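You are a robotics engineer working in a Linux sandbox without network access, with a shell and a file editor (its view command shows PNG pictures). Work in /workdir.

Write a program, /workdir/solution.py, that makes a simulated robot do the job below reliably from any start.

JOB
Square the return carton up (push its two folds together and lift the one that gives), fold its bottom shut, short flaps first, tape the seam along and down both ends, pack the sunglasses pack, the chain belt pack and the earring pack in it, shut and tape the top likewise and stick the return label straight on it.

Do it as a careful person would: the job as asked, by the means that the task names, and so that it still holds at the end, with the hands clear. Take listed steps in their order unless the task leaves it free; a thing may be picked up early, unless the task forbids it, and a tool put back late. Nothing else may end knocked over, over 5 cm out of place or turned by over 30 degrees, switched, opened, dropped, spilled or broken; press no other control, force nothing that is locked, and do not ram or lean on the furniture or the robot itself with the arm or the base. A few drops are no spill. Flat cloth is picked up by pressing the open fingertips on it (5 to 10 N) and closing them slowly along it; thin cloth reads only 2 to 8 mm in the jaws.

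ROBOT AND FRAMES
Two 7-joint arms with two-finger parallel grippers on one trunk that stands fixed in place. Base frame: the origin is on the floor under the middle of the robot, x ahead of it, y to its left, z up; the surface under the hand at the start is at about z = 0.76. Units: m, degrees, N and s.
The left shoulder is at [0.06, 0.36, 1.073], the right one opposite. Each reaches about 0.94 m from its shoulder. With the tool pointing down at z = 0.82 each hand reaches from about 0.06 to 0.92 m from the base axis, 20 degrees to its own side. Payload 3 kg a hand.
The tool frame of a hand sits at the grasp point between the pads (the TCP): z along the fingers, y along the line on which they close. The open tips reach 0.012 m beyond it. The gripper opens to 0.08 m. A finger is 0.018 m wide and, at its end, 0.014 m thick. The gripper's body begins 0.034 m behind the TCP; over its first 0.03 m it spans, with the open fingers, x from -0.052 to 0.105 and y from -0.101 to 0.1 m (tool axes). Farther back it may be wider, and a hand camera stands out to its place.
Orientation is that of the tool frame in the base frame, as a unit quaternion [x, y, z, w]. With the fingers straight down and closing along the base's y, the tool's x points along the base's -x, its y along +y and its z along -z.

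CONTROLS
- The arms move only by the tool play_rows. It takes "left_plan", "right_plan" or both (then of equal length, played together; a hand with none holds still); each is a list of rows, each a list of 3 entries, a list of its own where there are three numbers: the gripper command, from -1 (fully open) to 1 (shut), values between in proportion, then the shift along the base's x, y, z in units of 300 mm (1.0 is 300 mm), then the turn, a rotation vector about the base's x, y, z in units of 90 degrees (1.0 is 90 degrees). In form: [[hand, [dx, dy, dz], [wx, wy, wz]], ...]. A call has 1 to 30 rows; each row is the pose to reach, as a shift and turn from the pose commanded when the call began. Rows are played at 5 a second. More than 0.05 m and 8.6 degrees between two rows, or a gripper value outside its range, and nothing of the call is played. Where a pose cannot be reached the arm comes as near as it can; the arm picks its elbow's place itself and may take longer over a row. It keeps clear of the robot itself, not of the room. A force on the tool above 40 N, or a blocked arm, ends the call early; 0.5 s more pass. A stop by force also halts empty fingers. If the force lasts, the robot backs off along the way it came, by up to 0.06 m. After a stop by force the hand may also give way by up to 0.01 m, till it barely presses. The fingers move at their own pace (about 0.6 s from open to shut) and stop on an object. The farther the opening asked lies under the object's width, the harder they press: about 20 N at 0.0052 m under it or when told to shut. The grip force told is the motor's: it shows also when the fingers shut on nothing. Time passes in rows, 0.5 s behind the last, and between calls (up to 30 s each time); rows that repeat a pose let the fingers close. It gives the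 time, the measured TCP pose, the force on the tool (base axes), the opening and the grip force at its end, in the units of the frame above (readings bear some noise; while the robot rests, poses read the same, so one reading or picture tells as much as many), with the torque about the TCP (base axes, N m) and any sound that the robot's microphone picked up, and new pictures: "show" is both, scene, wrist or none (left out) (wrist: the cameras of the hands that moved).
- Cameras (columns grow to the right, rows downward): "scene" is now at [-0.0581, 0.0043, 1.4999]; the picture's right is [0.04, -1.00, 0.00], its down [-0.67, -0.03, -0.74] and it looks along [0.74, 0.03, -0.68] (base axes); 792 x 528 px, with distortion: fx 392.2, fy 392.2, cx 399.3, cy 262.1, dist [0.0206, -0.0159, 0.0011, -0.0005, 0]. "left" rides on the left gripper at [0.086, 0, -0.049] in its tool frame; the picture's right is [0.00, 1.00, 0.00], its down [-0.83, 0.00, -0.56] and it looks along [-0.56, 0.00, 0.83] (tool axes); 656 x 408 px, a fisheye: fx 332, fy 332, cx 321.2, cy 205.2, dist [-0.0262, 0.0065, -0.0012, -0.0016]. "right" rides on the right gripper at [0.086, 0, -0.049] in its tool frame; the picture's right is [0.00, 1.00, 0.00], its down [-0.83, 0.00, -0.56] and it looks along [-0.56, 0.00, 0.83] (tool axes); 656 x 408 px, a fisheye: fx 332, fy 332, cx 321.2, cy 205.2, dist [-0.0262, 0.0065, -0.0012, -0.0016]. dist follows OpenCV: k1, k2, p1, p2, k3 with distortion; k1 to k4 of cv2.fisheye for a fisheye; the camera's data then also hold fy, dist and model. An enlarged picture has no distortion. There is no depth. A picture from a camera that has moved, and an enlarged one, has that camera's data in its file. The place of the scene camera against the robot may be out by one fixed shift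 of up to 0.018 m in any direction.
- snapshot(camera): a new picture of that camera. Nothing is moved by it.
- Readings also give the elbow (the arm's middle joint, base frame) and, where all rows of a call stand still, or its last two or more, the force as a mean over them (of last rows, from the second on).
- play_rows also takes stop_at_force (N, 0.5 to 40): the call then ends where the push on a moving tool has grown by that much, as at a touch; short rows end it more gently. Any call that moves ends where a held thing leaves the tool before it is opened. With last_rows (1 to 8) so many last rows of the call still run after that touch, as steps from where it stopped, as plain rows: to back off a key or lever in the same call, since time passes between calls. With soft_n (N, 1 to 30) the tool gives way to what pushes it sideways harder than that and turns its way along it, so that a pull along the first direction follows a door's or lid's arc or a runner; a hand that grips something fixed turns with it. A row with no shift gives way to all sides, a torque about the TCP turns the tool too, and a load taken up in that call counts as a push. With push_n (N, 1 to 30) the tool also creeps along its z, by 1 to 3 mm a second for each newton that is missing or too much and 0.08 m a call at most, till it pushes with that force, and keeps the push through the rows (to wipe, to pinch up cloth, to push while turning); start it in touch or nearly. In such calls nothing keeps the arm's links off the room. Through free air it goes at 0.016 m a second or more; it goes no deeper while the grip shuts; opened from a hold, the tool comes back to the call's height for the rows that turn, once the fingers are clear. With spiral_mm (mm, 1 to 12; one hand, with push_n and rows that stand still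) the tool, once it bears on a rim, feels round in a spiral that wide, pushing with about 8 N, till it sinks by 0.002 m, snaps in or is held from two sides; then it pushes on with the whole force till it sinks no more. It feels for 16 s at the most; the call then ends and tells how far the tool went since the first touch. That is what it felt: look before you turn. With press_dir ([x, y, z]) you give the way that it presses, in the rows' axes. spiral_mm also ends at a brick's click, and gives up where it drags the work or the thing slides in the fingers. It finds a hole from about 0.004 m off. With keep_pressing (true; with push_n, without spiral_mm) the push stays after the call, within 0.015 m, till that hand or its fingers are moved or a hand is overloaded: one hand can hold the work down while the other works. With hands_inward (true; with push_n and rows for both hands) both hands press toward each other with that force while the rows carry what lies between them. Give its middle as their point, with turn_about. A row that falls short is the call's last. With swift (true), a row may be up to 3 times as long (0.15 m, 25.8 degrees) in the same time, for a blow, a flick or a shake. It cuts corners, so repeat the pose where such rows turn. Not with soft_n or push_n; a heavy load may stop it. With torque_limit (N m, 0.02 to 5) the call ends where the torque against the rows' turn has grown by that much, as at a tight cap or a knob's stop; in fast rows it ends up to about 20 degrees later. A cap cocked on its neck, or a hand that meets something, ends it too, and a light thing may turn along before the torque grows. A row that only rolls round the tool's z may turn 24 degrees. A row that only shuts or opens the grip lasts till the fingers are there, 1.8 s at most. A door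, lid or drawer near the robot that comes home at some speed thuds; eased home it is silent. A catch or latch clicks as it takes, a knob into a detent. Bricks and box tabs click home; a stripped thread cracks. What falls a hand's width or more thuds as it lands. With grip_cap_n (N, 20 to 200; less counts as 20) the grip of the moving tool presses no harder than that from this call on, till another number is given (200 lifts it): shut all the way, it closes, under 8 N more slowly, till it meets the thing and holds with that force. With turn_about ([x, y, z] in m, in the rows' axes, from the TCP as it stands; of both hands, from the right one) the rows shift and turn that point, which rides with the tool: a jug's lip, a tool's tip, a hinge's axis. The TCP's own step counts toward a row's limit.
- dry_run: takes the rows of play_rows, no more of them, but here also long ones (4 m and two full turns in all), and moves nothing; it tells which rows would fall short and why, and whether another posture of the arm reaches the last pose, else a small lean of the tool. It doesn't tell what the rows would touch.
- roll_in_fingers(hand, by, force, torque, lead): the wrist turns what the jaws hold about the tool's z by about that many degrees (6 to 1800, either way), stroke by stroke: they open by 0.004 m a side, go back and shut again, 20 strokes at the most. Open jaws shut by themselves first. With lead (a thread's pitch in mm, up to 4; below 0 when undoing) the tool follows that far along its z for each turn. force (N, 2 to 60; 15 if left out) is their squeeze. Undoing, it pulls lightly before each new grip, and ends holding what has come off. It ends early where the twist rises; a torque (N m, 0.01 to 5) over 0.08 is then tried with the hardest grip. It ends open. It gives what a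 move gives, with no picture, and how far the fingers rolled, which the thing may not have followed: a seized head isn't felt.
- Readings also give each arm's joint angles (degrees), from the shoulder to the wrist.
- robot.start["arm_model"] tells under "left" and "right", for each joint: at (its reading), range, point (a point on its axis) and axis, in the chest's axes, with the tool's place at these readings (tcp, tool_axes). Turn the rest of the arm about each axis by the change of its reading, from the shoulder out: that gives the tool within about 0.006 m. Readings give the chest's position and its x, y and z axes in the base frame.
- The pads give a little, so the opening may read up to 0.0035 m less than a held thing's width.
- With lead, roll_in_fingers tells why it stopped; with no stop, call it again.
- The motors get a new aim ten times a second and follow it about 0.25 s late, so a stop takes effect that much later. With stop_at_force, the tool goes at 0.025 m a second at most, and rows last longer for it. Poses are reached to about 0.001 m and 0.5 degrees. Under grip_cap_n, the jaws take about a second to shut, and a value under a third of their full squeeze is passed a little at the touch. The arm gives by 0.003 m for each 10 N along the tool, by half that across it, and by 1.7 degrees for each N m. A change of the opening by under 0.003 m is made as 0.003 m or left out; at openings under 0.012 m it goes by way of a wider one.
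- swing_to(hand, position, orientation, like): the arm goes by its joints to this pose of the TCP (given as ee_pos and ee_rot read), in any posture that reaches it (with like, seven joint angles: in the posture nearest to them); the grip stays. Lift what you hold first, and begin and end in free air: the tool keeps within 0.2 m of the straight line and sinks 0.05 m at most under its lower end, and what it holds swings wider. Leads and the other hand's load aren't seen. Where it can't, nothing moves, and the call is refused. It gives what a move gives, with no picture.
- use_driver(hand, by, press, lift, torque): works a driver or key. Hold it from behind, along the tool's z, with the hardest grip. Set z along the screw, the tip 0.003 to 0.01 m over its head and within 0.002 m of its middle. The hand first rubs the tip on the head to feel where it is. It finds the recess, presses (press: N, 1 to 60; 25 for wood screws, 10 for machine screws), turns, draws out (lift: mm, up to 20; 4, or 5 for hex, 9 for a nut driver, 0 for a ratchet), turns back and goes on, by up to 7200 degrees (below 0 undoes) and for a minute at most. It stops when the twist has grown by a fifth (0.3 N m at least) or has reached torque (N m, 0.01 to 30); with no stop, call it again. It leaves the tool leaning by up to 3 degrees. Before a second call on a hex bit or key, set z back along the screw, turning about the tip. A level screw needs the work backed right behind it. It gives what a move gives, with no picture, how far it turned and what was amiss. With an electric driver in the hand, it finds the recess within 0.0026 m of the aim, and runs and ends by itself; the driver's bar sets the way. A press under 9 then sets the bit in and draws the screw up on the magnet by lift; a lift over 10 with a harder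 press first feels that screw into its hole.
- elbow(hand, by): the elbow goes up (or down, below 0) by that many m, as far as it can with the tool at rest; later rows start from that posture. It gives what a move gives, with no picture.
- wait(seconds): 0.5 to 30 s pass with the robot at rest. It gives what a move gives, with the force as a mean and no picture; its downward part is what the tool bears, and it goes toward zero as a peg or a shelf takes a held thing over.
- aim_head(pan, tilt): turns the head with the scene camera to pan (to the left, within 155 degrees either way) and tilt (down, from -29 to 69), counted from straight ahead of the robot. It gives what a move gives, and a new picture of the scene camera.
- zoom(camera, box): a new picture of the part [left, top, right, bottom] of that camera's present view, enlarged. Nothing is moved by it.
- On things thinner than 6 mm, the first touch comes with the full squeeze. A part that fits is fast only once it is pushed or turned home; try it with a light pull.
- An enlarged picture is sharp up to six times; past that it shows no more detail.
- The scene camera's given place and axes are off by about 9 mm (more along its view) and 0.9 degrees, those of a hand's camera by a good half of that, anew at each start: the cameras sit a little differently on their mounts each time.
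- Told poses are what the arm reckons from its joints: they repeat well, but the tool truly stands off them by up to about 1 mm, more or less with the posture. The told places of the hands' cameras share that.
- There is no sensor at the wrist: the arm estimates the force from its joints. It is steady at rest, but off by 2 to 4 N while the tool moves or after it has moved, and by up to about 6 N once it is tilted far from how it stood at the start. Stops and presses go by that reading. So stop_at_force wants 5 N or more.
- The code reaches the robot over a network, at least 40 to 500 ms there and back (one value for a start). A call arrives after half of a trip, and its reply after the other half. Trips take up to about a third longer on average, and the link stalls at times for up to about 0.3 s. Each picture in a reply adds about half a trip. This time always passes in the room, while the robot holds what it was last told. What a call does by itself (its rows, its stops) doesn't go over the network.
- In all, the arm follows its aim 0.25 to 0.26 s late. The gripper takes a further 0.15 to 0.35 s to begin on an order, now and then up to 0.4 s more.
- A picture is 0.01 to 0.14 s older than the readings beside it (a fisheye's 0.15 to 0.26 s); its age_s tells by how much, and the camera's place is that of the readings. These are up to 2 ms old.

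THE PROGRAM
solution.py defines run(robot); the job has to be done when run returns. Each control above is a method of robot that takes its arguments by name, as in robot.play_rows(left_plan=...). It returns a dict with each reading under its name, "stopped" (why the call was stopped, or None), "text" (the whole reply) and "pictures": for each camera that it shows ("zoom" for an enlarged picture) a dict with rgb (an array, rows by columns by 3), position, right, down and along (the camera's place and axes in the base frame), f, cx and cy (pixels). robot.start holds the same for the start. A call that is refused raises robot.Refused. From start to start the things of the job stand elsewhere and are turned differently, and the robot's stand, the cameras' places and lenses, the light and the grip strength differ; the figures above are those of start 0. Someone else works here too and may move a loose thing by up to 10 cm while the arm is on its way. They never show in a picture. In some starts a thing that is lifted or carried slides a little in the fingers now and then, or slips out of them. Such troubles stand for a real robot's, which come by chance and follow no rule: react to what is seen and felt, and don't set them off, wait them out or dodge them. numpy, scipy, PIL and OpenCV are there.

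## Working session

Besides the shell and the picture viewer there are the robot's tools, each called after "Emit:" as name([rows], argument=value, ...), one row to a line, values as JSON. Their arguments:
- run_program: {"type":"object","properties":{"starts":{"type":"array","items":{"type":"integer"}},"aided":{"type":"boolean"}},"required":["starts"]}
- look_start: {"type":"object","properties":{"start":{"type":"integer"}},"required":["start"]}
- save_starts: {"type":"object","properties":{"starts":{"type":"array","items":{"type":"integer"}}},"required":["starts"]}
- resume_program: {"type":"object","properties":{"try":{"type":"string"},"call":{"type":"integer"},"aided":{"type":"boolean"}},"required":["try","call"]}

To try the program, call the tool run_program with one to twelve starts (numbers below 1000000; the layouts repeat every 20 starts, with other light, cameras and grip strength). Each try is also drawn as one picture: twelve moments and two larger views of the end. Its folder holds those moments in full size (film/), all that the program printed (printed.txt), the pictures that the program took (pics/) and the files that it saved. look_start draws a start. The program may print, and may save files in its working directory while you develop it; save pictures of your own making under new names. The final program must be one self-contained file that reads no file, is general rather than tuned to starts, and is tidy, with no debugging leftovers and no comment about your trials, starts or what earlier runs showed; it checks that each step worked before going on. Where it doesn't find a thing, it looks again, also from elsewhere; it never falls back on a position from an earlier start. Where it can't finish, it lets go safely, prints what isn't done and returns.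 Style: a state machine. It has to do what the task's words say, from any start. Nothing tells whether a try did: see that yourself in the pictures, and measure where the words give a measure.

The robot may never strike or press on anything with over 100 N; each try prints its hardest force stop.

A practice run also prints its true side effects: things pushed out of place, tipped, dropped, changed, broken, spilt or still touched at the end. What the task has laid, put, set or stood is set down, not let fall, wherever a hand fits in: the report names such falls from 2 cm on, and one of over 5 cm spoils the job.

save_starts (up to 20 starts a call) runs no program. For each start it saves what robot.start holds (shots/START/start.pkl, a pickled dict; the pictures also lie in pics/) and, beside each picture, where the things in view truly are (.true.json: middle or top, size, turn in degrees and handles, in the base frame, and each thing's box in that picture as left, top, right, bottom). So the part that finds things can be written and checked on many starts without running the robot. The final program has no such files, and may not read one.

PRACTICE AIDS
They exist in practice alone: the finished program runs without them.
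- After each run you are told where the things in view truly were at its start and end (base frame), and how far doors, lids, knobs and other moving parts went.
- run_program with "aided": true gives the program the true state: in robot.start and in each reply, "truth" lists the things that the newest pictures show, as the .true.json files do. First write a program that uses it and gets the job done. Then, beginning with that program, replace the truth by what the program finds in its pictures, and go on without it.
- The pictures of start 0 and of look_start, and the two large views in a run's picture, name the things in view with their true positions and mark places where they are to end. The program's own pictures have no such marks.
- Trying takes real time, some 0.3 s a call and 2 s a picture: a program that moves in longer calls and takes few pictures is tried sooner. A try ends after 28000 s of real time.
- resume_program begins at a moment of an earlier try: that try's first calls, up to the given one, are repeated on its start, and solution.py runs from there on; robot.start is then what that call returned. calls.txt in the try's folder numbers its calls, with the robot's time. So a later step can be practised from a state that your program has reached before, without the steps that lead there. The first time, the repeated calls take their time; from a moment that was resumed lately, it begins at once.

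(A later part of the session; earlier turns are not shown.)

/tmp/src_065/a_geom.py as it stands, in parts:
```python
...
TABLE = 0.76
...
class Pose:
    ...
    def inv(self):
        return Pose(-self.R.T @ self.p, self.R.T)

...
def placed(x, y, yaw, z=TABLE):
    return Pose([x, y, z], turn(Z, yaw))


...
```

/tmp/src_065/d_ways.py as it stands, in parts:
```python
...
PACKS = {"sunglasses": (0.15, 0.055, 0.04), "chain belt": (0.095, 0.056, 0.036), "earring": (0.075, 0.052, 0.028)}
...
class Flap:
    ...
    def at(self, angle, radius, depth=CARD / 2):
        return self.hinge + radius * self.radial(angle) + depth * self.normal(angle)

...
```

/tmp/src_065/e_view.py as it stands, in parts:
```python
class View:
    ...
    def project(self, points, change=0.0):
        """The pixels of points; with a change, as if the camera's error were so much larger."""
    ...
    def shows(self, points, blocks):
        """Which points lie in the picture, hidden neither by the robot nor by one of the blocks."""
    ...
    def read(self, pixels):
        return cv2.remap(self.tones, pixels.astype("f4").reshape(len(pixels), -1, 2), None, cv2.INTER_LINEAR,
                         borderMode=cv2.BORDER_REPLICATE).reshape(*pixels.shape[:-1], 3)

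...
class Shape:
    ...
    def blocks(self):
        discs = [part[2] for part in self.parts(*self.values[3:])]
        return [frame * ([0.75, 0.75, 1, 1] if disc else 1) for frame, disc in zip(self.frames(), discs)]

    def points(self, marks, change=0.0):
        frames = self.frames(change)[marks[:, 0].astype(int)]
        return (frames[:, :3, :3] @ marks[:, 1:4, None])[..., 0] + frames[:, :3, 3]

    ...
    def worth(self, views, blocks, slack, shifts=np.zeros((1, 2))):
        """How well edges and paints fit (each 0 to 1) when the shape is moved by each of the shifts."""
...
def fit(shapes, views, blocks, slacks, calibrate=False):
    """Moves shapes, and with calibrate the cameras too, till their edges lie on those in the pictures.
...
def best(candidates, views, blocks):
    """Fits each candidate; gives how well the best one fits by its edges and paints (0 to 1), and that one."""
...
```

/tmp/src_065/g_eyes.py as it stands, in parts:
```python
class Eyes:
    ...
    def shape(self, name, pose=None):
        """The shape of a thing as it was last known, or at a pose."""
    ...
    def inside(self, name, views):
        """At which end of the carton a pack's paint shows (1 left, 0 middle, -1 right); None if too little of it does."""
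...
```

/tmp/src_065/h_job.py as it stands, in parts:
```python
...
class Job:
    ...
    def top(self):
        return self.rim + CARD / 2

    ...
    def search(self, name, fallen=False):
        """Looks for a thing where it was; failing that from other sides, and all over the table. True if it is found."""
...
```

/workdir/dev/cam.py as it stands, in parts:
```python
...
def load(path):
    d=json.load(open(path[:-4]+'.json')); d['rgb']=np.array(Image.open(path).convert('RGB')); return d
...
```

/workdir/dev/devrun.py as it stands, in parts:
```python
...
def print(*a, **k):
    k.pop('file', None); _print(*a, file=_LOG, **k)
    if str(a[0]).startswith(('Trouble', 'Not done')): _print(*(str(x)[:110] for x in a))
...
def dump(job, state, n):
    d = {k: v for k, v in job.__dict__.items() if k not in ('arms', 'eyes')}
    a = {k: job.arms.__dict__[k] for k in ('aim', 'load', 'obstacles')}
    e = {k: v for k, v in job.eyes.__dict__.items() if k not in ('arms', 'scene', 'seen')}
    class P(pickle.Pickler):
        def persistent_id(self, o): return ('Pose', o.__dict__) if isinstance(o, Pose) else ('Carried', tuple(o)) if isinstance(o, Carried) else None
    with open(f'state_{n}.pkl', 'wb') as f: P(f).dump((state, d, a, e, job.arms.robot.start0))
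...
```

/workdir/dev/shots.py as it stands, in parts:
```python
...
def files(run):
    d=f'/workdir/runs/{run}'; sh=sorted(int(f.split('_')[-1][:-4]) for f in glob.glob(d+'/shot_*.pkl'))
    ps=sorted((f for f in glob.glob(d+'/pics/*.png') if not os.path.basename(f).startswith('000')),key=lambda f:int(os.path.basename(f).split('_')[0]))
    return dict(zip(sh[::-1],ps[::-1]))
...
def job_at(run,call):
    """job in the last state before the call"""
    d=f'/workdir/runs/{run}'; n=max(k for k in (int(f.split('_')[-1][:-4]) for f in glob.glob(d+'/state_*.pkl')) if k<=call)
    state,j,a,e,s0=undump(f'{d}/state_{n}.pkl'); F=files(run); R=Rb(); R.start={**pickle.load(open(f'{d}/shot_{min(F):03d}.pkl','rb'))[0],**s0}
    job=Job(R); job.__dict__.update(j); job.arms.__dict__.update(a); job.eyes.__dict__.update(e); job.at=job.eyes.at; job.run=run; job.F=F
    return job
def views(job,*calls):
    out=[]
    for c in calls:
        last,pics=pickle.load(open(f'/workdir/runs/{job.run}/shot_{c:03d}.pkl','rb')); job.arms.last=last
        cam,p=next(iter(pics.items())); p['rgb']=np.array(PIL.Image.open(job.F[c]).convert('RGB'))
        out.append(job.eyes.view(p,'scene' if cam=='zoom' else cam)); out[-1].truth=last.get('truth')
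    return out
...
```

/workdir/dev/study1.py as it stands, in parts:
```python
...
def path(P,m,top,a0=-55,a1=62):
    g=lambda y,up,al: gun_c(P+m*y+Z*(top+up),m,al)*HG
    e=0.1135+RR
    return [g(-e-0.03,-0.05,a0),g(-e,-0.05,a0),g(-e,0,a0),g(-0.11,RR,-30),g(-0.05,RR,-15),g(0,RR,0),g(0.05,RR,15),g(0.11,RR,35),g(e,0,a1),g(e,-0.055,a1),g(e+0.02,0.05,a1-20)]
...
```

```bash
cd /workdir; for r in 47 52; do echo "## $r"; awk '/^== pack/{p=1} /^== fold_short/{if(p)exit} p' runs/065_start$r/log.txt | cut -c1-170 | head -32; done; grep -E "^(27[4-9]) " runs/065_start47/joints.txt | sed 's/q\[[^]]*\]//g' | cut -c1-200;  grep -E "^(27[89]|28[0-3]) " runs/065_start52/joints.txt | sed 's/q\[[^]]*\]//g' | cut -c1-200
```

```text
## 47
== pack call 267 t=488.6 rt=941
    274 locate sunglasses 0.57 [0.722 0.138] 14 off [-0. -1.] -0 err [-1.   0.1] -0.3
   ! stopped 278 play_rows stopped in row 4 (left hand): the held thing left the tool; the commanded pose is now the measured one
   at pack:1806>move:300
Trouble in pack: stopped in row 4 (left hand): the held thing left the tool; the commanded pose is now the measured one
== review call 278 t=509.9 rt=959
    284 locate carton 0.58 [ 0.59  -0.194] 71 off [-0.  0.] 0 [  0 -46 -47 -33 -37] err [ 0.1 -0.3] -0.3 Lt=-46
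    287 locate label 0.59 [0.693 0.29 ] -3 off [ 0. -0.] 0 err [-0.5 -0.6] -0.0
    290 locate gun 0.50 [ 0.657 -0.494] 7 off [-0.  1.] -0 
    293 inside 1 0.50 [ 0.657 -0.494  6.863]
    297 locate chain belt 0.61 [0.489 0.109] -52 off [ 0. -0.] -0 err [-1.1 -0.7] -1.0
    300 locate earring 0.54 [0.507 0.246] 80 off [-0. -0.] 1 err [-1.5 -0.9] 0.9
== pack call 300 t=527.4 rt=991
    306 locate chain belt 0.62 [0.489 0.109] -52 off [-0.  0.] 0 err [-1.3 -0.6] -0.7
    316 locate carton 0.48 [ 0.59  -0.194] 71 off [-1. -0.] -0 [  0 -46 -46 -33 -39] err [-0.5 -0.6] -0.3 Bt=-36 Ft=-33 LW=90 Lt=-46 Rt=-46
    323 locate carton 0.57 [ 0.59  -0.194] 71 off [0. 0.] 0 [  0 -46 -46 -33 -40] err [-0.4 -0.3] -0.3 Bt=-36 Ft=-33 LW=90 Lt=-46 Rt=-46
    324 inside -1 0.57 [ 0.59  -0.194 70.685]
== pack call 324 t=558.2 rt=1032
    329 locate earring 0.57 [0.508 0.246] 79 off [0. 0.] -1 err [-1.1 -0.8] 0.1
    338 locate carton 0.55 [ 0.59  -0.194] 71 off [-0. -0.] -0 [  0 -46 -46 -33 -38] err [-0.4 -0.4] -0.3 Bt=-36 Ft=-33 LW=90 Lt=-46 Rt=-46
    345 locate carton 0.58 [ 0.59  -0.194] 71 off [-0. -0.] -0 [  0 -46 -46 -33 -38] err [-0.7 -0.4] -0.3 Bt=-36 Ft=-33 LW=90 Lt=-46 Rt=-46
    346 inside 0 0.58 [ 0.59  -0.194 70.676]
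== pack call 346 t=587.0 rt=1075
## 52
== pack call 259 t=476.8 rt=907
    264 locate sunglasses 0.58 [0.726 0.197] -8 off [ 0. -1.] 0 err [-1.5  0.6] 0.2
    272 locate sunglasses 0.54 [0.744 0.152] 22 off [2. 0.] -0 err [-1.4  0.2] 0.1
== pack call 272 t=493.8 rt=927
    278 locate sunglasses 0.56 [0.743 0.152] 22 off [-1.  0.] 0 err [-2.2  0.3] 0.1
   ! stopped 282 play_rows stopped in row 4 (left hand): the held thing left the tool; the commanded pose is now the measured one
   at pack:1806>move:300
Trouble in pack: stopped in row 4 (left hand): the held thing left the tool; the commanded pose is now the measured one
== review call 282 t=509.4 rt=943
    289 locate carton 0.60 [ 0.626 -0.128] 72 off [-0.  0.] -0 [  0 -47 -46 -34 -36] err [-1.2  0.4] -0.0 Lt=-46
    292 locate label 0.60 [0.713 0.328] -11 off [ 0. -1.] 0 err [-1.5  0.7] -0.4
    295 locate gun 0.50 [ 0.696 -0.467] 7 off [-1.  2.] 0 
    298 inside 1 0.50 [ 0.696 -0.467  7.062]
    302 locate chain belt 0.62 [0.57  0.141] 61 off [ 0. -1.] -0 err [-1.9  0.6] -0.2
    305 locate earring 0.57 [0.58  0.299] -58 off [-0. -0.] 1 err [-2.5  0.6] -0.3
== pack call 305 t=527.0 rt=974
    310 locate chain belt 0.59 [0.57  0.141] 61 off [0. 1.] 0 err [-1.8  1.3] 0.1
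    320 locate carton 0.48 [ 0.626 -0.128] 72 off [ 0. -0.] 0 [  0 -47 -46 -34 -38] err [-0.8  0.2] 0.2 Bt=-36 Ft=-34 LW=90 Lt=-46 Rt=-47
    327 locate carton 0.55 [ 0.625 -0.128] 72 off [-1.  0.] -0 [  0 -46 -46 -34 -41] err [-1.5  1.3] 0.2 Bt=-36 Ft=-34 LW=90 Lt=-46 Rt=-47
    328 inside -1 0.55 [ 0.625 -0.128 72.177]
== pack call 328 t=558.2 rt=1017
    333 locate earring 0.59 [0.581 0.299] -59 off [1. 0.] -0 err [-1.5  1.1] -0.5
    341 locate earring 0.54 [0.581 0.299] -36 off [-0. -1.] -7 err [-1.3  0.8] 0.3
== pack call 341 t=573.0 rt=1036
    350 locate earring 0.59 [0.58  0.298] -36 off [-0. -1.] -0 err [-1.7  0.2] -0.0
    360 locate carton 0.55 [ 0.625 -0.128] 72 off [ 0. -0.] -0 [  0 -46 -46 -34 -36] err [-1.4  1.3] 0.1 Bt=-36 Ft=-34 LW=90 Lt=-46 Rt=-47
    367 locate carton 0.58 [ 0.627 -0.123] 71 off [1. 5.] -1 [  0 -46 -46 -34 -36] err [-0.7  1.3] 0.4 Bt=-36 Ft=-34 LW=90 Lt=-46 Rt=-46
    368 inside 0 0.58 [ 0.627 -0.123 71.401]
== pack call 368 t=613.2 rt=1090
275 play_rows 505.3 | l [0.723 0.138 0.828] F[-0.9, -0.3, 3.3] o79.6/0  | r [ 0.467 -0.432  1.27 ] F[2.7, 1.1, -3.0] o60.1/0  
276 play_rows 506.7 | l [0.723 0.139 0.797] F[-1.0, -0.2, 2.8] o79.6/0  | r [ 0.467 -0.432  1.27 ] F[2.8, 1.1, -3.1] o60.1/0  
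277 play_rows 508.7 | l [0.723 0.139 0.797] F[-0.8, -0.3, 2.7] o55.9/10  | r [ 0.467 -0.432  1.27 ] F[2.8, 1.1, -3.2] o60.1/0  
278 play_rows 509.9 | l [0.722 0.139 0.882] F[-1.9, 0.7, 1.8] o51.3/0  | r [ 0.467 -0.432  1.27 ] F[2.6, 1.0, -3.6] o60.1/0  
279 wait 511.0 | l [0.722 0.139 0.882] F[-1.6, 0.4, 2.8] o51.3/0  | r [ 0.467 -0.432  1.27 ] F[2.6, 1.2, -3.4] o60.1/0  
279 play_rows 504.8 | l [0.743 0.152 0.827] F[-2.1, 0.8, 0.3] o79.8/0  | r [ 0.467 -0.432  1.27 ] F[-0.4, -0.9, -0.8] o59.9/0  
280 play_rows 506.2 | l [0.742 0.152 0.796] F[-1.1, 1.0, 0.2] o79.8/0  | r [ 0.467 -0.432  1.27 ] F[-0.4, -1.0, -0.8] o59.9/0  
281 play_rows 508.2 | l [0.742 0.152 0.796] F[-1.2, 1.1, 0.2] o54.0/12  | r [ 0.467 -0.432  1.27 ] F[-0.4, -1.0, -0.7] o59.9/0  
282 play_rows 509.4 | l [0.743 0.152 0.888] F[-1.6, 1.3, -0.4] o51.8/0  | r [ 0.466 -0.432  1.27 ] F[-0.9, -0.7, -0.7] o59.9/0  
283 wait 510.5 | l [0.743 0.152 0.888] F[-1.9, 1.0, -0.1] o51.8/0  | r [ 0.467 -0.432  1.27 ] F[-0.9, -0.6, -0.8] o59.9/0  
```

```bash
cd /workdir; head -42 runs/065_start43/log.txt | cut -c1-170; cat src/e_view.py
```

```text
== survey call 0 t=0.0 rt=0
    4 anywhere flat carton 0.46 [ 0.477 -0.218  0.76 ] -65 err [ 0.4 -1.8] -1.0
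    15 anywhere flat carton 0.50 [ 0.477 -0.218  0.76 ] -64 err [ 0.1 -2. ] 0.0 cpu 11
    15 calibrate flat err [-0.5 -1.8] -0.3
    15 locate flat carton 0.64 [ 0.477 -0.218] -64 off [-0. -0.] 0 err [-0.5 -1.9] -0.3
    15 anywhere label 0.52 [0.579 0.277 0.835] -7 err [ 0.3 -2.4] -0.1
    15 anywhere gun 0.64 [ 0.554 -0.503  0.789] 4 err [-0.1 -1.1] 0.2 cpu 7
    15 anywhere sunglasses 0.40 [ 0.884 -0.796  0.76 ] -77 err [ 289.7 -938.6] -85.4
    15 anywhere chain belt 0.61 [0.423 0.122 0.76 ] 28 err [-0.6 -1.6] 0.3
    15 anywhere earring 0.52 [0.441 0.245 0.76 ] -30 err [-1.3 -1.7] -0.4
   at survey:1289>search:1242>circle:1230>peer:1224
Trouble in survey: a pose is out of reach
== review call 15 t=24.6 rt=258
== survey call 19 t=64.1 rt=284
    21 anywhere flat carton 0.55 [ 0.477 -0.218  0.76 ] -64 err [ 0.4 -1.7] -0.3
    32 anywhere flat carton 0.64 [ 0.477 -0.218  0.76 ] -64 err [-0.1 -1.8] -0.3 cpu 9
    32 calibrate flat err [-0.  -1.7] -0.4
    32 locate flat carton 0.65 [ 0.477 -0.218] -64 off [-0. -0.] 0 err [-0.1 -1.7] -0.4
    32 anywhere label 0.54 [0.581 0.277 0.835] -7 err [ 1.6 -2.1] -0.3
    32 anywhere gun 0.64 [ 0.554 -0.503  0.789] 4 err [ 0.3 -1.2] 0.2 cpu 5
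    32 anywhere sunglasses 0.35 [ 0.873 -0.746  0.76 ] -78 err [ 279.2 -889.5] -86.4
    32 anywhere chain belt 0.62 [0.424 0.123 0.76 ] 28 err [ 0.1 -1.4] 0.4
    32 anywhere earring 0.55 [0.441 0.245 0.76 ] -30 err [-0.5 -1.9] -0.4
    42 anywhere sunglasses 0.44 [ 0.861 -0.772  0.76 ] 108 err [ 267.2 -915.4] -79.9
    42 anywhere sunglasses 0.42 [ 0.845 -0.77   0.76 ] 109 err [ 251.1 -912.5] -78.9
    42 anywhere sunglasses 0.39 [ 0.783 -0.724  0.76 ] 98 err [ 189.2 -867.3] 89.7
    42 recover 1 0.39 [ 0.783 -0.724 97.671] cpu 9
    42 locate sunglasses 0.46 [ 0.882 -0.816] 99 off [ 21. -44.] -9 err [ 288.4 -959.1] -89.4
    42 calibrate flat err [-0.1 -1.8] -0.5 labe err [ 1.3 -1.7] 0.0 gun  sung err [ 286.  -957.7] 87.2 chai err [ 0.1 -0.9] 0.1 earr err [-0.1 -1. ] -0.6
== make_room call 42 t=124.3 rt=391
    51 locate flat carton 0.58 [ 0.477 -0.217] -64 off [-0.  0.] 0 err [-0.5 -1.3] -0.3
    58 locate flat carton 0.56 [ 0.468 -0.217] -86 off [1. 1.] 0 err [ 1.2 -0.8] 0.3
== make_room call 58 t=155.5 rt=422
== square call 58 t=155.5 rt=422
    72 locate flat carton 0.58 [ 0.468 -0.216] -86 off [0. 0.] 0 err [ 1.3 -0.6] 0.4
== check_square call 79 t=203.7 rt=474
    82 locate carton 0.55 [ 0.485 -0.169] 71 off [-12.  -1.] -3 [ 3  0  0  1 -1] err [ 0.8 -0.6] 0.4 LW=87
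== fold_short call 82 t=203.7 rt=480
    92 locate carton 0.59 [ 0.484 -0.169] 71 off [-1.  0.] -0 [ 3  0  1 -1  0] err [ 0.1 -0.4] 0.1 LW=87
    98 locate carton 0.59 [ 0.484 -0.169] 70 off [ 0. -0.] -1 [ 2 58 57 -1  0] err [ 0.5 -1.2] 0.4 LW=88 Lb=57 Rb=57
== fold_long call 98 t=230.5 rt=512
    106 locate carton 0.60 [ 0.484 -0.169] 70 off [-1.  0.] -0 [ 2 56 57  0  0] err [-0.1 -0.9] 0.0 LW=88 Lb=57 Rb=57


class View:
    """One picture, its camera, and the parts of the robot that stand in its way."""

    TONES = np.array([[0.33, 2, 1], [0.33, -2, 1], [0.33, 0, -2]], "f4")

    def __init__(self, picture, camera, arms, error):
        self.camera, self.picture, self.error, self.table = camera, picture, error, None
        self.mount = np.eye(3) if camera == "scene" else arms.pose(camera).R
        self.tones = np.log(cv2.GaussianBlur(picture["rgb"].astype("f4"), (0, 0), 0.7) + 15) @ self.TONES
        self.ridges, self.blocks, self.balls = {}, [], []
        for h in SIDES:
            hand, half, chain = arms.pose(h), arms.opening(h) / 2, arms.chains[h]
            self.blocks += [block([-0.024, -0.106, -0.12], [0.024, 0.106, -0.031], hand),
                            *(block([-0.013, s * (half - 0.002), -0.04], [0.013, s * (half + 0.03), 0.014], hand) for s in (1, -1))]
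            links = np.c_[chain.balls(arms.joints(h)[None])[0], chain.RADII + 0.006][1:11]
            self.balls += [*links, *(links[1:] + links[:-1]) / 2]
            if h != camera:
                self.blocks.append(block([-0.056, -0.022, -0.092], [0.117, 0.022, -0.046], hand))

    @property
    def eye(self):
        return self.picture["position"] + self.mount @ self.error[:3]

    def project(self, points, change=0.0):
        """The pixels of points; with a change, as if the camera's error were so much larger."""
        picture, error = self.picture, self.error + change
        sides = np.array([picture["right"], picture["down"], picture["along"]]).T
        c = (points - (picture["position"] + self.mount @ error[:3])) @ (Rot.from_rotvec(self.mount @ error[3:]).as_matrix() @ sides)
        if self.camera == "scene":
            scale = 1 / np.maximum(c[..., 2], 0.01)
        else:
            radius = np.hypot(c[..., 0], c[..., 1]) + 1e-9
            angle = np.minimum(np.arctan2(radius, c[..., 2]), 1.5)
            scale = angle * np.polyval([*picture["dist"][::-1], 1], angle * angle) / radius
        return picture["f"] * c[..., :2] * scale[..., None] + [picture["cx"], picture["cy"]]

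    def scale(self, points):
        """Pixels to the metre at these points."""
        return self.picture["f"] / np.linalg.norm(points - self.eye, axis=-1)

    def across(self, points, tangents):
        along = self.project(points + 0.001 * tangents) - self.project(points)
        return along[:, ::-1] * [1, -1] / (np.linalg.norm(along, axis=1, keepdims=True) + 1e-9)

    def shows(self, points, blocks):
        """Which points lie in the picture, hidden neither by the robot nor by one of the blocks."""
        pixels, size, eye = self.project(points), np.array(self.tones.shape[1::-1]), self.eye
        good = ((pixels > 4) & (pixels < size - 5)).all(1)
        if self.camera != "scene":
            good &= np.linalg.norm(pixels - size / 2, axis=1) < 0.97 * self.picture["f"]
        rays, balls = points[good] - eye, np.array(self.balls) - [*eye, 0]
        share = np.clip(rays @ balls[:, :3].T / (rays * rays).sum(1, keepdims=True), 0, 1)
        hidden = (np.linalg.norm(share[..., None] * rays[:, None] - balls[:, :3], axis=2) < balls[:, 3]).any(1)
        inverse = np.linalg.inv([*self.blocks, *blocks])
        start, steps = (inverse @ [*eye, 1])[:, None, :3], rays @ inverse[:, :3, :3].transpose(0, 2, 1) + 1e-9
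        half = np.maximum(1 - 0.0004 * np.linalg.norm(inverse[:, None, :3, :3], axis=3), 0.1) / np.abs(steps)
        enter, leave = (-start / steps - half).max(2), (-start / steps + half).min(2)
        good[good] = ~hidden & ~((enter < leave) & (enter < 0.999) & (enter > 0)).any(0)
        return good

    def read(self, pixels):
        return cv2.remap(self.tones, pixels.astype("f4").reshape(len(pixels), -1, 2), None, cv2.INTER_LINEAR,
                         borderMode=cv2.BORDER_REPLICATE).reshape(*pixels.shape[:-1], 3)

    def seek(self, pixels, normals, slack):
        """How far across each edge point the likeliest edge of the picture lies, and how sure that is (0 to 1)."""
        reach = min(40, math.ceil(2.5 * slack.max()) + 2)
        offsets = np.arange(-reach, reach + 1.0)
        lines = pixels[:, None] + offsets[:, None] * normals[:, None]
        profile = np.mean([self.read(lines + k * normals[:, None, ::-1] * [1, -1]) for k in (-3, -1.5, 0, 1.5, 3)], 0)
        slope = np.linalg.norm(profile[:, 2:] - profile[:, :-2], axis=2)
        before, here, after = slope[:, :-2], slope[:, 1:-1], slope[:, 2:]
        places = offsets[2:-2] + np.clip(0.5 * (before - after) / np.minimum(before - 2 * here + after, -1e-6), -0.5, 0.5)
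        worth = (here >= np.maximum(before, after)) * here ** 2 / (here ** 2 + 0.13 ** 2) * np.exp(-0.5 * (places / slack[:, None]) ** 2)
        best = np.arange(len(pixels)), worth.argmax(1)
        return places[best], worth[best]

    def ridge(self, slack):
        """For each of eight directions, a map of how strong the edges across it are within so many pixels."""
        size = 2 * round(slack) + 1
        if not self.ridges:
            smooth = cv2.GaussianBlur(self.tones, (0, 0), 1.0)
            gx, gy = (cv2.Sobel(smooth, -1, *d) / 4 for d in ((1, 0), (0, 1)))
            xx, xy, yy = (cv2.blur((a * b).sum(2), (3, 3)) for a, b in ((gx, gx), (gx, gy), (gy, gy)))
            power = np.maximum([(xx - yy) * cos(a) + 2 * xy * sin(a) - 0.4 * (xx + yy) for a in range(0, 360, 45)], 0)
            self.ridges[1] = (255 * power / (power + 0.006)).astype("u1")
        if size not in self.ridges:
            self.ridges[size] = np.array([cv2.blur(cv2.dilate(r, np.ones((size, size))), (size, size)) for r in self.ridges[1]])
        return self.ridges[size]

    def edginess(self, points, tangents, pixels, slack):
        """How much the picture shows edges that run like these, at the given pixels."""
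        ridges, normals = self.ridge(slack * np.median(self.scale(points))), self.across(points, tangents)
        u, v = np.moveaxis(np.clip(pixels + 0.5, 0, np.array(ridges.shape[:0:-1]) - 1).astype(int), -1, 0)
        return ridges[np.round(np.arctan2(normals[:, 1], normals[:, 0]) * 8 / math.pi).astype(int) % 8, v, u] / 255

    def likeness(self, pixels, paints):
        """How well the pixels fit paints."""
        tones, glares, spreads = np.array([PAINTS[paint] for paint in paints]).transpose(1, 0, 2)
        miss, glares = (self.read(pixels) - self.table - tones) / spreads, glares / spreads
        miss -= glares * np.clip((miss * glares).sum(-1) / ((glares * glares).sum(-1) + 1e-9), 0, 1)[..., None]
        return np.exp(-(miss * miss).sum(-1) ** 1.5 / 8)


class Shape:
    """A thing made of blocks and discs. Its values are x, y and yaw in its base, and then those that its parts depend on."""

    def __init__(self, parts, values, spreads, base, attitude=Pose(0 * Z)):
        self.parts, self.base, self.attitude = parts, base, attitude
        self.values, self.spreads = np.array(values, float), np.array(spreads, float)
        self.guess = self.values.copy()
        edges, spots = [], []
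        for k, (frame, paint, disc) in enumerate(parts(*self.values[3:])):
            half = np.linalg.norm(frame[:3, :3], axis=0)
            if disc:
                edges += [(k, *heading(a) + Z, *heading(a + 90)) for a in np.linspace(0, 360, round(half[0] * 700) + 1)[1:]]
                spots += [(k, paint, *way) for a in range(0, 360, 30) for way in (0.85 * heading(a) + Z, heading(a)) if paint]
                continue
            for axis, a, b in itertools.product(range(3), (-1, 1), (-1, 1)):
                count = round(2.2 * math.sqrt(half[axis] / 0.005)) * (half[axis] > 0.004)
                edges += [(k, *np.roll([s, a, b], axis), *np.roll(X, axis)) for s in np.linspace(-1, 1, count + 2)[1:-1]]
                if paint and np.delete(half, axis).min() > 0.004:
                    spots += [(k, paint, *np.roll([a, 0.7 * b, s], axis)) for s in (-0.7, 0, 0.7)]
        self.edges, self.paints = np.array(edges), np.array([s[1] for s in spots])
        self.spots = np.array([[s[0], *s[2:]] for s in spots]).reshape(-1, 4)

    @property
    def pose(self):
        return self.base * placed(*self.values[:3], 0) * self.attitude

    def frames(self, change=0.0):
        values = self.values + change
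        return matrix(self.base * placed(*values[:3], 0) * self.attitude) @ [part[0] for part in self.parts(*values[3:])]

    def blocks(self):
        discs = [part[2] for part in self.parts(*self.values[3:])]
        return [frame * ([0.75, 0.75, 1, 1] if disc else 1) for frame, disc in zip(self.frames(), discs)]

    def points(self, marks, change=0.0):
        frames = self.frames(change)[marks[:, 0].astype(int)]
        return (frames[:, :3, :3] @ marks[:, 1:4, None])[..., 0] + frames[:, :3, 3]

    def outline(self):
        """Points on the edges, and the directions of the edges there."""
        points = self.points(self.edges)
        along = self.points(np.c_[self.edges[:, 0], self.edges[:, 1:4] + self.edges[:, 4:]]) - points
        return points, along / np.linalg.norm(along, axis=1, keepdims=True)

    def moved(self, values):
        other = copy.copy(self)
        other.values, other.guess = (np.r_[values, self.values[len(values):]] for _ in range(2))
        return other

    def worth(self, views, blocks, slack, shifts=np.zeros((1, 2))):
        """How well edges and paints fit (each 0 to 1) when the shape is moved by each of the shifts."""
        total, count = np.zeros((2, len(shifts))), np.full((2, 1), 20.0)
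        (points, tangents), spots, solid = self.outline(), self.points(self.spots), [*blocks, *self.blocks()]
        shifts = (shifts @ self.base.R.T[:2])[:, None]
        for view in views:
            for kind, marks in enumerate((points, spots)):
                seen = np.flatnonzero(view.shows(marks, solid))
                seen = seen[::1 + len(seen) * len(shifts) // 60000]
                if len(seen):
                    pixels = view.project(marks[seen] + shifts)
                    found = view.likeness(pixels, self.paints[seen]) if kind else view.edginess(points[seen], tangents[seen], pixels, slack)
                    total[kind] += found.sum(1)
                    count[kind] += len(seen)
        return total / count

    def sought(self, views, blocks, middles, turns, step):
        """The shape at its few likeliest places in the squares round the middles, turned by one of the turns."""
        shifts = np.array(list(itertools.product(np.arange(-TILE / 2, TILE / 2, step), repeat=2)))
        trials = [self.moved([*middle, self.values[2] + a]) for middle in middles for a in turns]
        places = np.concatenate([trial.values[:3] + shifts @ np.eye(2, 3) for trial in trials])
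        worth = np.concatenate([trial.worth(views, blocks, 0.7 * step, shifts).prod(0) for trial in trials])
        best = []
        for _ in range(3 + len(middles) // 3):
            best.append(self.moved(places[worth.argmax()]))
            worth[(np.abs(places - best[-1].values[:3]) < (0.012, 0.012, 14)).all(1)] = -1
        return best


def fit(shapes, views, blocks, slacks, calibrate=False):
    """Moves shapes, and with calibrate the cameras too, till their edges lie on those in the pictures.
    Gives how sure the edges are on the whole."""
    cameras = {view.camera: view.error for view in views if calibrate}
    unknowns = [*((s.values, s.guess, s.spreads) for s in shapes), *((e, 0 * e, MOUNTS[c]) for c, e in cameras.items())]
    ends = np.cumsum([0] + [len(u[0]) for u in unknowns])
    spreads = np.concatenate([u[2] for u in unknowns])
    for slack in slacks:
        normal, pull = np.eye(ends[-1]), np.concatenate([(guess - values) / spread for values, guess, spread in unknowns])
        solid, sureness = [*blocks, *(b for shape in shapes for b in shape.blocks())], []
        for k, shape in enumerate(shapes):
            points, tangents = shape.outline()
            nudged = np.array([shape.points(shape.edges, 0.01 * change) for change in np.diag(shape.spreads)])
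            for view in views:
                good = view.shows(points, solid)
                if good.sum() < 4:
                    continue
                pixels, normals, scale = view.project(points[good]), view.across(points[good], tangents[good]), view.scale(points[good])
                offsets, worth = view.seek(pixels, normals, np.hypot(0.7, slack * scale))
                J = np.zeros((ends[-1], good.sum()))
                J[ends[k]:ends[k + 1]] = 100 * ((view.project(nudged[:, good]) - pixels) * normals).sum(2)
                if calibrate:
                    first = ends[len(shapes) + list(cameras).index(view.camera)]
                    J[first:first + 6] = [100 * ((view.project(points[good], 0.01 * change) - pixels) * normals).sum(1)
                                          for change in np.diag(MOUNTS[view.camera])]
                weights = worth / (1 + (0.0015 * scale) ** 2 + (0.5 * slack * scale) ** 2)
                normal += (J * weights) @ J.T
                pull += J @ (weights * offsets)
                sureness += list(worth)
        step = spreads * np.linalg.solve(normal, pull)
        for (values, _, _), first, last in zip(unknowns, ends, ends[1:]):
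            values += step[first:last]
    return sum(sureness) / (len(sureness) + 20)


def best(candidates, views, blocks):
    """Fits each candidate; gives how well the best one fits by its edges and paints (0 to 1), and that one."""
    def fitted(shape, slacks):
        shape = shape.moved(shape.values)
        edges = fit([shape], views, blocks, slacks)
        return math.sqrt(edges * shape.worth(views, blocks, 0.001)[1, 0]), shape

    found = max((fitted(shape, (0.006, 0.004, 0.002, 0.001)) for shape in candidates), key=lambda f: f[0])
    return max(found, fitted(found[1], (0.004, 0.003, 0.002, 0.0015, 0.001)), key=lambda f: f[0])
```

```bash
cd /workdir; cat > /tmp/j1.py <<'EOF'
import sys; sys.path.insert(0,'/workdir/dev')
from shots import *
import PIL.Image
ims=[]
for run,cs in (('065_start43',(1,2,3,4,5)),):
    F=files(run); print(sorted(F)[:16])
F=files('065_start43'); ks=sorted(F)
sel=[F[k] for k in ks if k<=15]
F2=files('065_start47'); sel+= [F2[k] for k in sorted(F2) if 290<k<=293]
print(sel)
ims=[cv2.resize(np.array(PIL.Image.open(p).convert('RGB')),(520,330),interpolation=cv2.INTER_AREA) for p in sel]
while len(ims)%3: ims.append(ims[0]*0)
PIL.Image.fromarray(np.concatenate([np.concatenate(ims[k:k+3],1) for k in range(0,len(ims),3)])).save('/tmp/a.png')
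EOF
python3 /tmp/j1.py
```

```text
[3, 4, 5, 9, 10, 14, 15, 20, 21, 22, 26, 27, 31, 32, 35, 38]
['/workdir/runs/065_start43/pics/003_left.png', '/workdir/runs/065_start43/pics/004_right.png', '/workdir/runs/065_start43/pics/005_zoom.png', '/workdir/runs/065_start43/pics/011_left.png', '/workdir/runs/065_start43/pics/012_right.png', '/workdir/runs/065_start43/pics/017_left.png', '/workdir/runs/065_start43/pics/018_right.png', '/workdir/runs/065_start47/pics/332_right.png']
```

View /tmp/a.png

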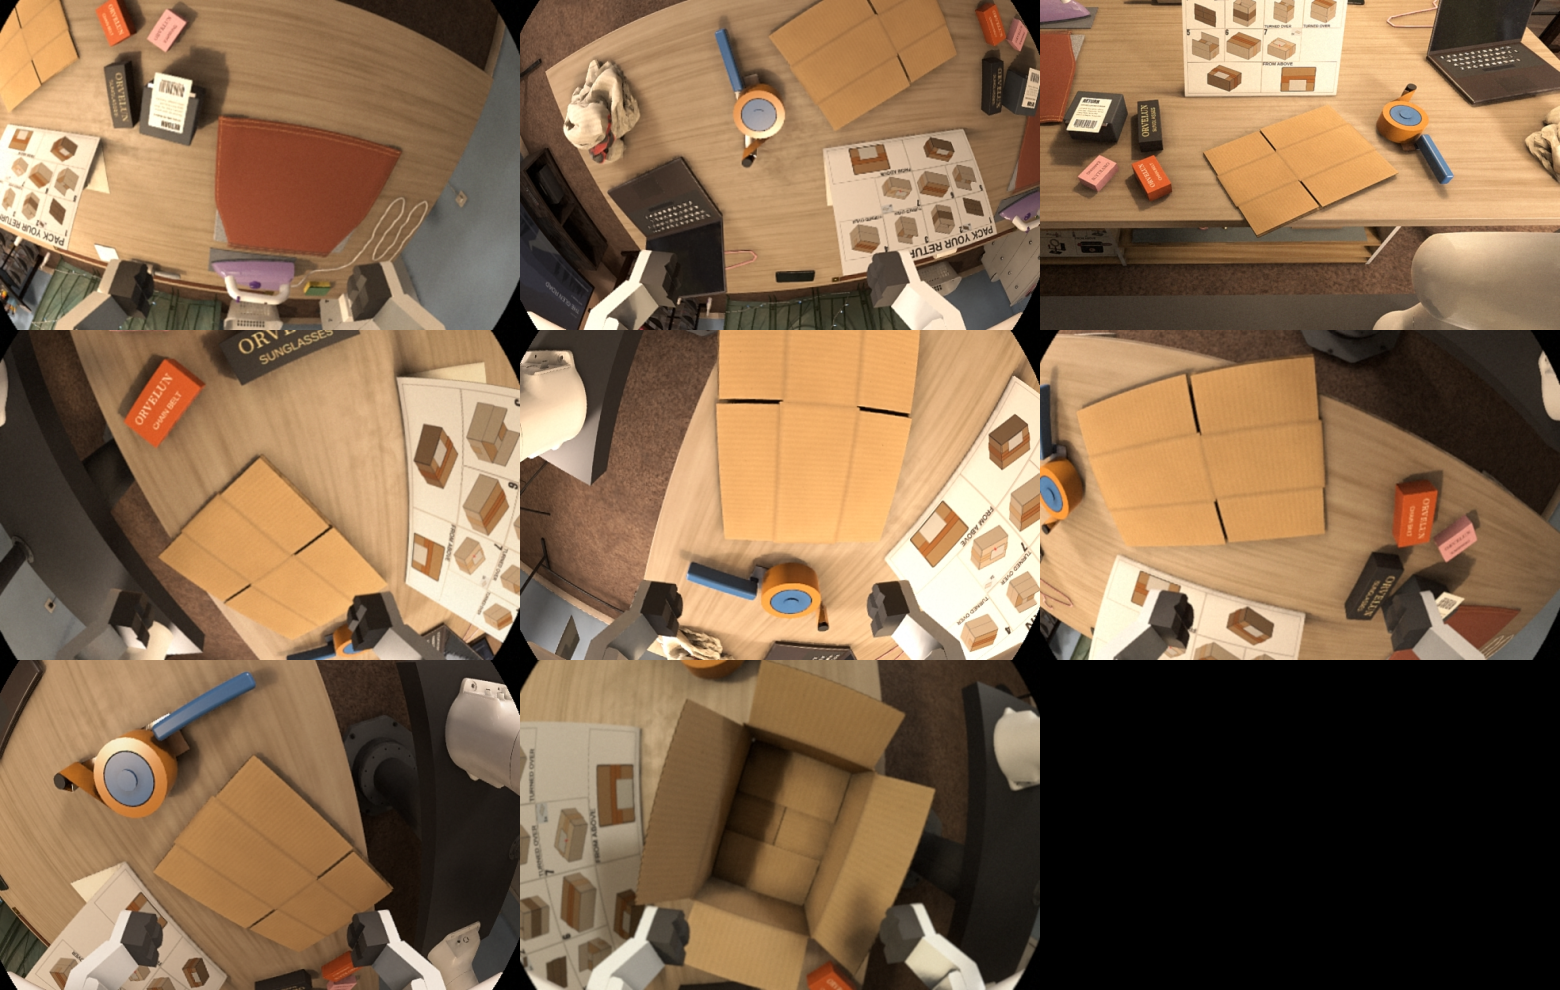

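```bash
cd /workdir; cat > /tmp/j2.py <<'EOF'
import sys; sys.path.insert(0,'/workdir/dev')
from shots import *
import multiprocessing as mp
def one(run):
    F=files(run); ks=[k for k in sorted(F) if k<=19][:7]
    st=[int(l.split()[3]) for l in open(f'/workdir/runs/{run}/log.txt') if l.startswith('== make_room')]
    if not st: return None
    job=job_at(run,st[0]); V=views(job,*ks); T={t['name']:t for v in V for t in v.truth or []}; o=[]
    for name in ('sunglasses',):
        t=T[name+' pack']; job.at[name]=placed(*t['centre'][:2],t['yaw']+90); job.eyes.sizes[name]=PACKS[name]; s=job.eyes.shape(name); B=job.eyes.blocks(name)
        pts=s.points(s.spots); top=pts[:,2]>TABLE+.039
        tones=[(v.read(v.project(pts[g]))-v.table,top[g]) for v in V for g in [v.shows(pts,B+s.blocks())] if g.any()]
        a=np.concatenate([x for x,_ in tones]); tp=np.concatenate([x for _,x in tones])
        m,sh=best([s],V,B); e=fit([sh],V,B,(0.001,)); p=sh.worth(V,B,.001)[1,0]
        o.append(f"m {m:.2f} e {e:.2f} p {p:.2f} top {np.round(np.median(a[tp],0),2)} side {np.round(np.median(a[~tp],0),2)} table {np.round(V[0].table,2)}")
    return run[1:3]+run[9:]+' '+' '.join(o)
R=[os.path.basename(d) for d in sorted(glob.glob('/workdir/runs/06[25]_*')+glob.glob('/workdir/runs/063_start4[246]')+glob.glob('/workdir/runs/063_start55'))]
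np.set_printoptions(suppress=True)
with mp.Pool(2) as p:
    for r in p.imap(one,R): print(r,flush=True)
EOF
export OMP_NUM_THREADS=1; python3 /tmp/j2.py
```

```text
6221 m 0.66 e 0.60 p 0.73 top [-0.69 -0.13 -0.23] side [-1.16 -0.05 -0.2 ] table [4.89 0.39 0.75]
6228 m 0.64 e 0.56 p 0.73 top [-0.69 -0.13 -0.21] side [-1.   -0.06 -0.24] table [4.86 0.44 0.75]
6240 m 0.67 e 0.64 p 0.70 top [-0.46 -0.13 -0.2 ] side [-0.98 -0.03 -0.13] table [5.11 0.39 0.65]
6342 m 0.68 e 0.59 p 0.77 top [-0.6  -0.15 -0.26] side [-0.93 -0.06 -0.19] table [4.82 0.31 0.65]
6344 m 0.70 e 0.67 p 0.72 top [-0.69 -0.12 -0.24] side [-1.05 -0.03 -0.19] table [4.96 0.42 0.7 ]
6346 m 0.63 e 0.58 p 0.69 top [-0.68 -0.13 -0.24] side [-1.01 -0.03 -0.25] table [4.95 0.44 0.8 ]
6355 m 0.65 e 0.55 p 0.76 top [-0.62 -0.13 -0.24] side [-0.95 -0.07 -0.19] table [4.89 0.39 0.73]
6541 m 0.61 e 0.61 p 0.61 top [-0.66 -0.08 -0.18] side [-1.09 -0.01 -0.2 ] table [5.16 0.44 0.74]
6543 m 0.62 e 0.59 p 0.66 top [-0.8  -0.11 -0.19] side [-1.15 -0.03 -0.2 ] table [5.1  0.42 0.77]
6545 m 0.63 e 0.58 p 0.69 top [-0.71 -0.12 -0.24] side [-1.11 -0.   -0.18] table [4.9  0.35 0.62]
6547 m 0.62 e 0.54 p 0.72 top [-0.69 -0.12 -0.23] side [-1.06 -0.07 -0.23] table [5.05 0.26 0.63]
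6549 m 0.62 e 0.59 p 0.66 top [-0.59 -0.09 -0.2 ] side [-1.06  0.01 -0.15] table [5.14 0.35 0.76]
6550 m 0.64 e 0.56 p 0.73 top [-0.44 -0.12 -0.16] side [-0.91 -0.08 -0.24] table [5.12 0.4  0.72]
6551 m 0.69 e 0.62 p 0.77 top [-0.54 -0.12 -0.22] side [-0.82 -0.08 -0.24] table [4.89 0.29 0.66]
6552 m 0.61 e 0.53 p 0.72 top [-0.64 -0.13 -0.24] side [-0.99 -0.04 -0.2 ] table [5.08 0.35 0.64]
6554 m 0.65 e 0.55 p 0.76 top [-0.58 -0.12 -0.2 ] side [-0.96 -0.06 -0.22] table [4.93 0.38 0.72]
6556 m 0.65 e 0.59 p 0.71 top [-0.61 -0.13 -0.21] side [-1.16 -0.07 -0.23] table [4.9  0.39 0.79]
6558 m 0.65 e 0.56 p 0.75 top [-0.68 -0.14 -0.23] side [-1.12 -0.07 -0.2 ] table [5.04 0.32 0.59]
6559 m 0.68 e 0.62 p 0.75 top [-0.61 -0.14 -0.25] side [-1.12 -0.04 -0.2 ] table [4.85 0.3  0.58]
```

```bash
cd /workdir; cat > /tmp/j3.py <<'EOF'
import sys; sys.path.insert(0,'/workdir/dev')
from shots import *
import multiprocessing as mp
J=[(os.path.basename(d),int(l.split()[0]),l.split()[2]) for d in sorted(glob.glob('/workdir/runs/06[235]_*')) for l in open(d+'/log.txt') if ' inside ' in l]
def one(j):
    run,c,res=j; job=job_at(run,c); V=views(job,c); v=V[0]
    loc=[l for l in open(f'/workdir/runs/{run}/log.txt') if ' locate carton' in l and int(l.split()[0])<=c][-1]
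    import re; x,y,yaw=map(float,re.search(r'\[ *(\S+) +(\S+?) *\] (\d+)',loc).groups()); job.at['carton']=placed(x,y,yaw)
    grid=np.array(list(itertools.product(np.arange(-0.1,0.101,0.004),np.arange(-0.072,0.073,0.004),[0.035]))); pts=job.at['carton']*grid
    g=v.shows(pts,job.eyes.shape('carton').blocks()); px=v.project(pts)
    rgb=cv2.remap(cv2.GaussianBlur(v.picture['rgb'].astype('f4'),(0,0),.7),px.astype('f4').reshape(-1,1,2),None,cv2.INTER_LINEAR)[:,0]
    return dict(run=run,c=c,res=res,n=len(job.slots),g=g,tones=v.read(px),table=v.table,rgb=rgb,grid=grid)
with mp.Pool(2) as p: D=p.map(one,J)
pickle.dump(D,open('/tmp/inside.pkl','wb')); print(len(D))
ims=[]
for d in D:
    im=(d['rgb']*d['g'][:,None]).reshape(51,37,3).astype('u1'); im=cv2.resize(im,(111,153),interpolation=cv2.INTER_NEAREST)
    im=np.pad(im,((12,2),(2,2),(0,0))); cv2.putText(im,f"{d['run'][2]}.{d['run'][-2:]} {d['c']} {d['res']}",(0,10),0,.38,(255,255,255)); ims.append(im)
while len(ims)%13: ims.append(ims[0]*0)
PIL.Image.fromarray(np.concatenate([np.concatenate(ims[k:k+13],1) for k in range(0,len(ims),13)])).save('/tmp/a.png')
EOF
export OMP_NUM_THREADS=1; python3 /tmp/j3.py
```

```text
60
```

View /tmp/a.png

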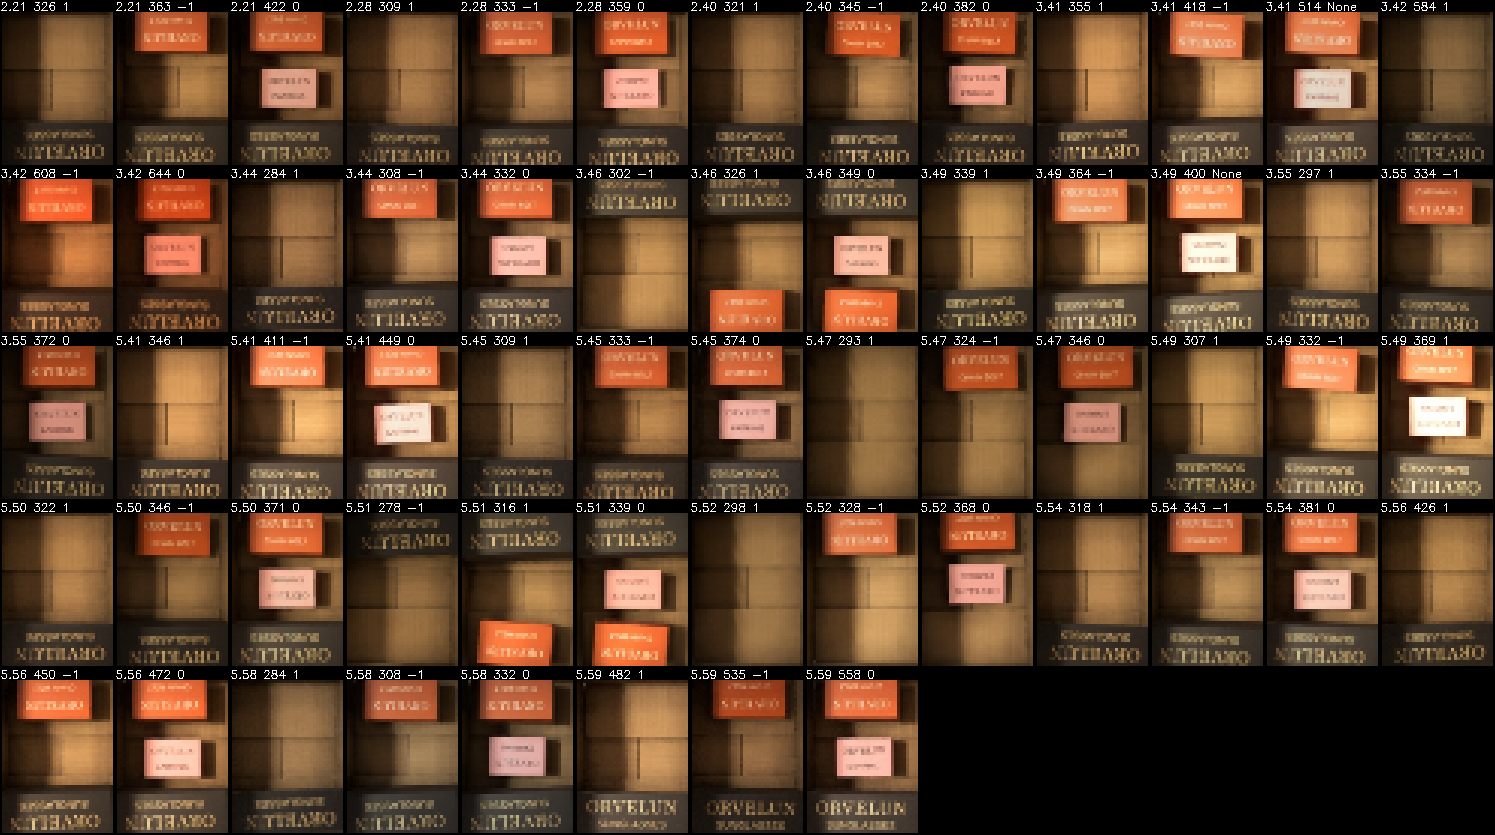

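```bash
cd /workdir; cat > /tmp/j4.py <<'EOF'
import sys; sys.path.insert(0,'/workdir/dev')
from shots import *
import multiprocessing as mp, re
J=[(os.path.basename(d),int(l.split()[0]),l.split()[2]) for d in sorted(glob.glob('/workdir/runs/06[235]_*')) for l in open(d+'/log.txt') if ' inside ' in l]
def one(j):
    run,c,res=j; job=job_at(run,c); V=views(job,c); v=V[0]
    loc=[l for l in open(f'/workdir/runs/{run}/log.txt') if ' locate carton' in l and int(l.split()[0])<=c][-1]
    x,y,yaw=map(float,re.search(r'\[ *(\S+) +(\S+?) *\] (\d+)',loc).groups()); job.at['carton']=placed(x,y,yaw)
    sh=job.eyes.shape('carton'); B=sh.blocks()
    grid=np.array(list(itertools.product(np.arange(-0.1,0.101,0.004),np.arange(-0.072,0.073,0.004),[0.035]))); pts=job.at['carton']*grid
    g=v.shows(pts,B); px=v.project(pts); sp=sh.points(sh.spots); sg=v.shows(sp,B)
    return dict(run=run,c=c,res=res,n=len(job.slots),g=g,tones=v.read(px),table=v.table,card=v.read(v.project(sp[sg])),grid=grid)
with mp.Pool(2) as p: D=p.map(one,J)
pickle.dump(D,open('/tmp/inside.pkl','wb'))
EOF
export OMP_NUM_THREADS=1; python3 /tmp/j4.py; cat > /tmp/j5.py <<'EOF'
import pickle,numpy as np,cv2,PIL.Image
D=pickle.load(open('/tmp/inside.pkl','rb')); T=np.array([[0.33, 2, 1], [0.33, -2, 1], [0.33, 0, -2]], "f4"); Ti=np.linalg.inv(T)
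def hue(t,off=2):
    rgb=np.exp(t@Ti)-15; return np.log(np.maximum(rgb,0)+off)@T[:,1:]
ims=[]
for d in D:
    h=hue(d['tones']); c=np.median(hue(d['card']),0); e=(h-c).reshape(51,37,2)
    im=np.clip(np.dstack([128+200*e[...,0],128+0*e[...,0],128-130*e[...,1]]),0,255)*d['g'].reshape(51,37,1)
    im=cv2.resize(im.astype('u1'),(111,153),interpolation=cv2.INTER_NEAREST)
    im=np.pad(im,((12,2),(2,2),(0,0))); cv2.putText(im,f"{d['run'][2]}.{d['run'][-2:]} {d['c']} {len(d['card'])}",(0,10),0,.38,(255,255,255)); ims.append(im)
while len(ims)%13: ims.append(ims[0]*0)
PIL.Image.fromarray(np.concatenate([np.concatenate(ims[k:k+13],1) for k in range(0,len(ims),13)])).save('/tmp/a.png')
EOF
python3 /tmp/j5.py
```

```text
(no output)
```

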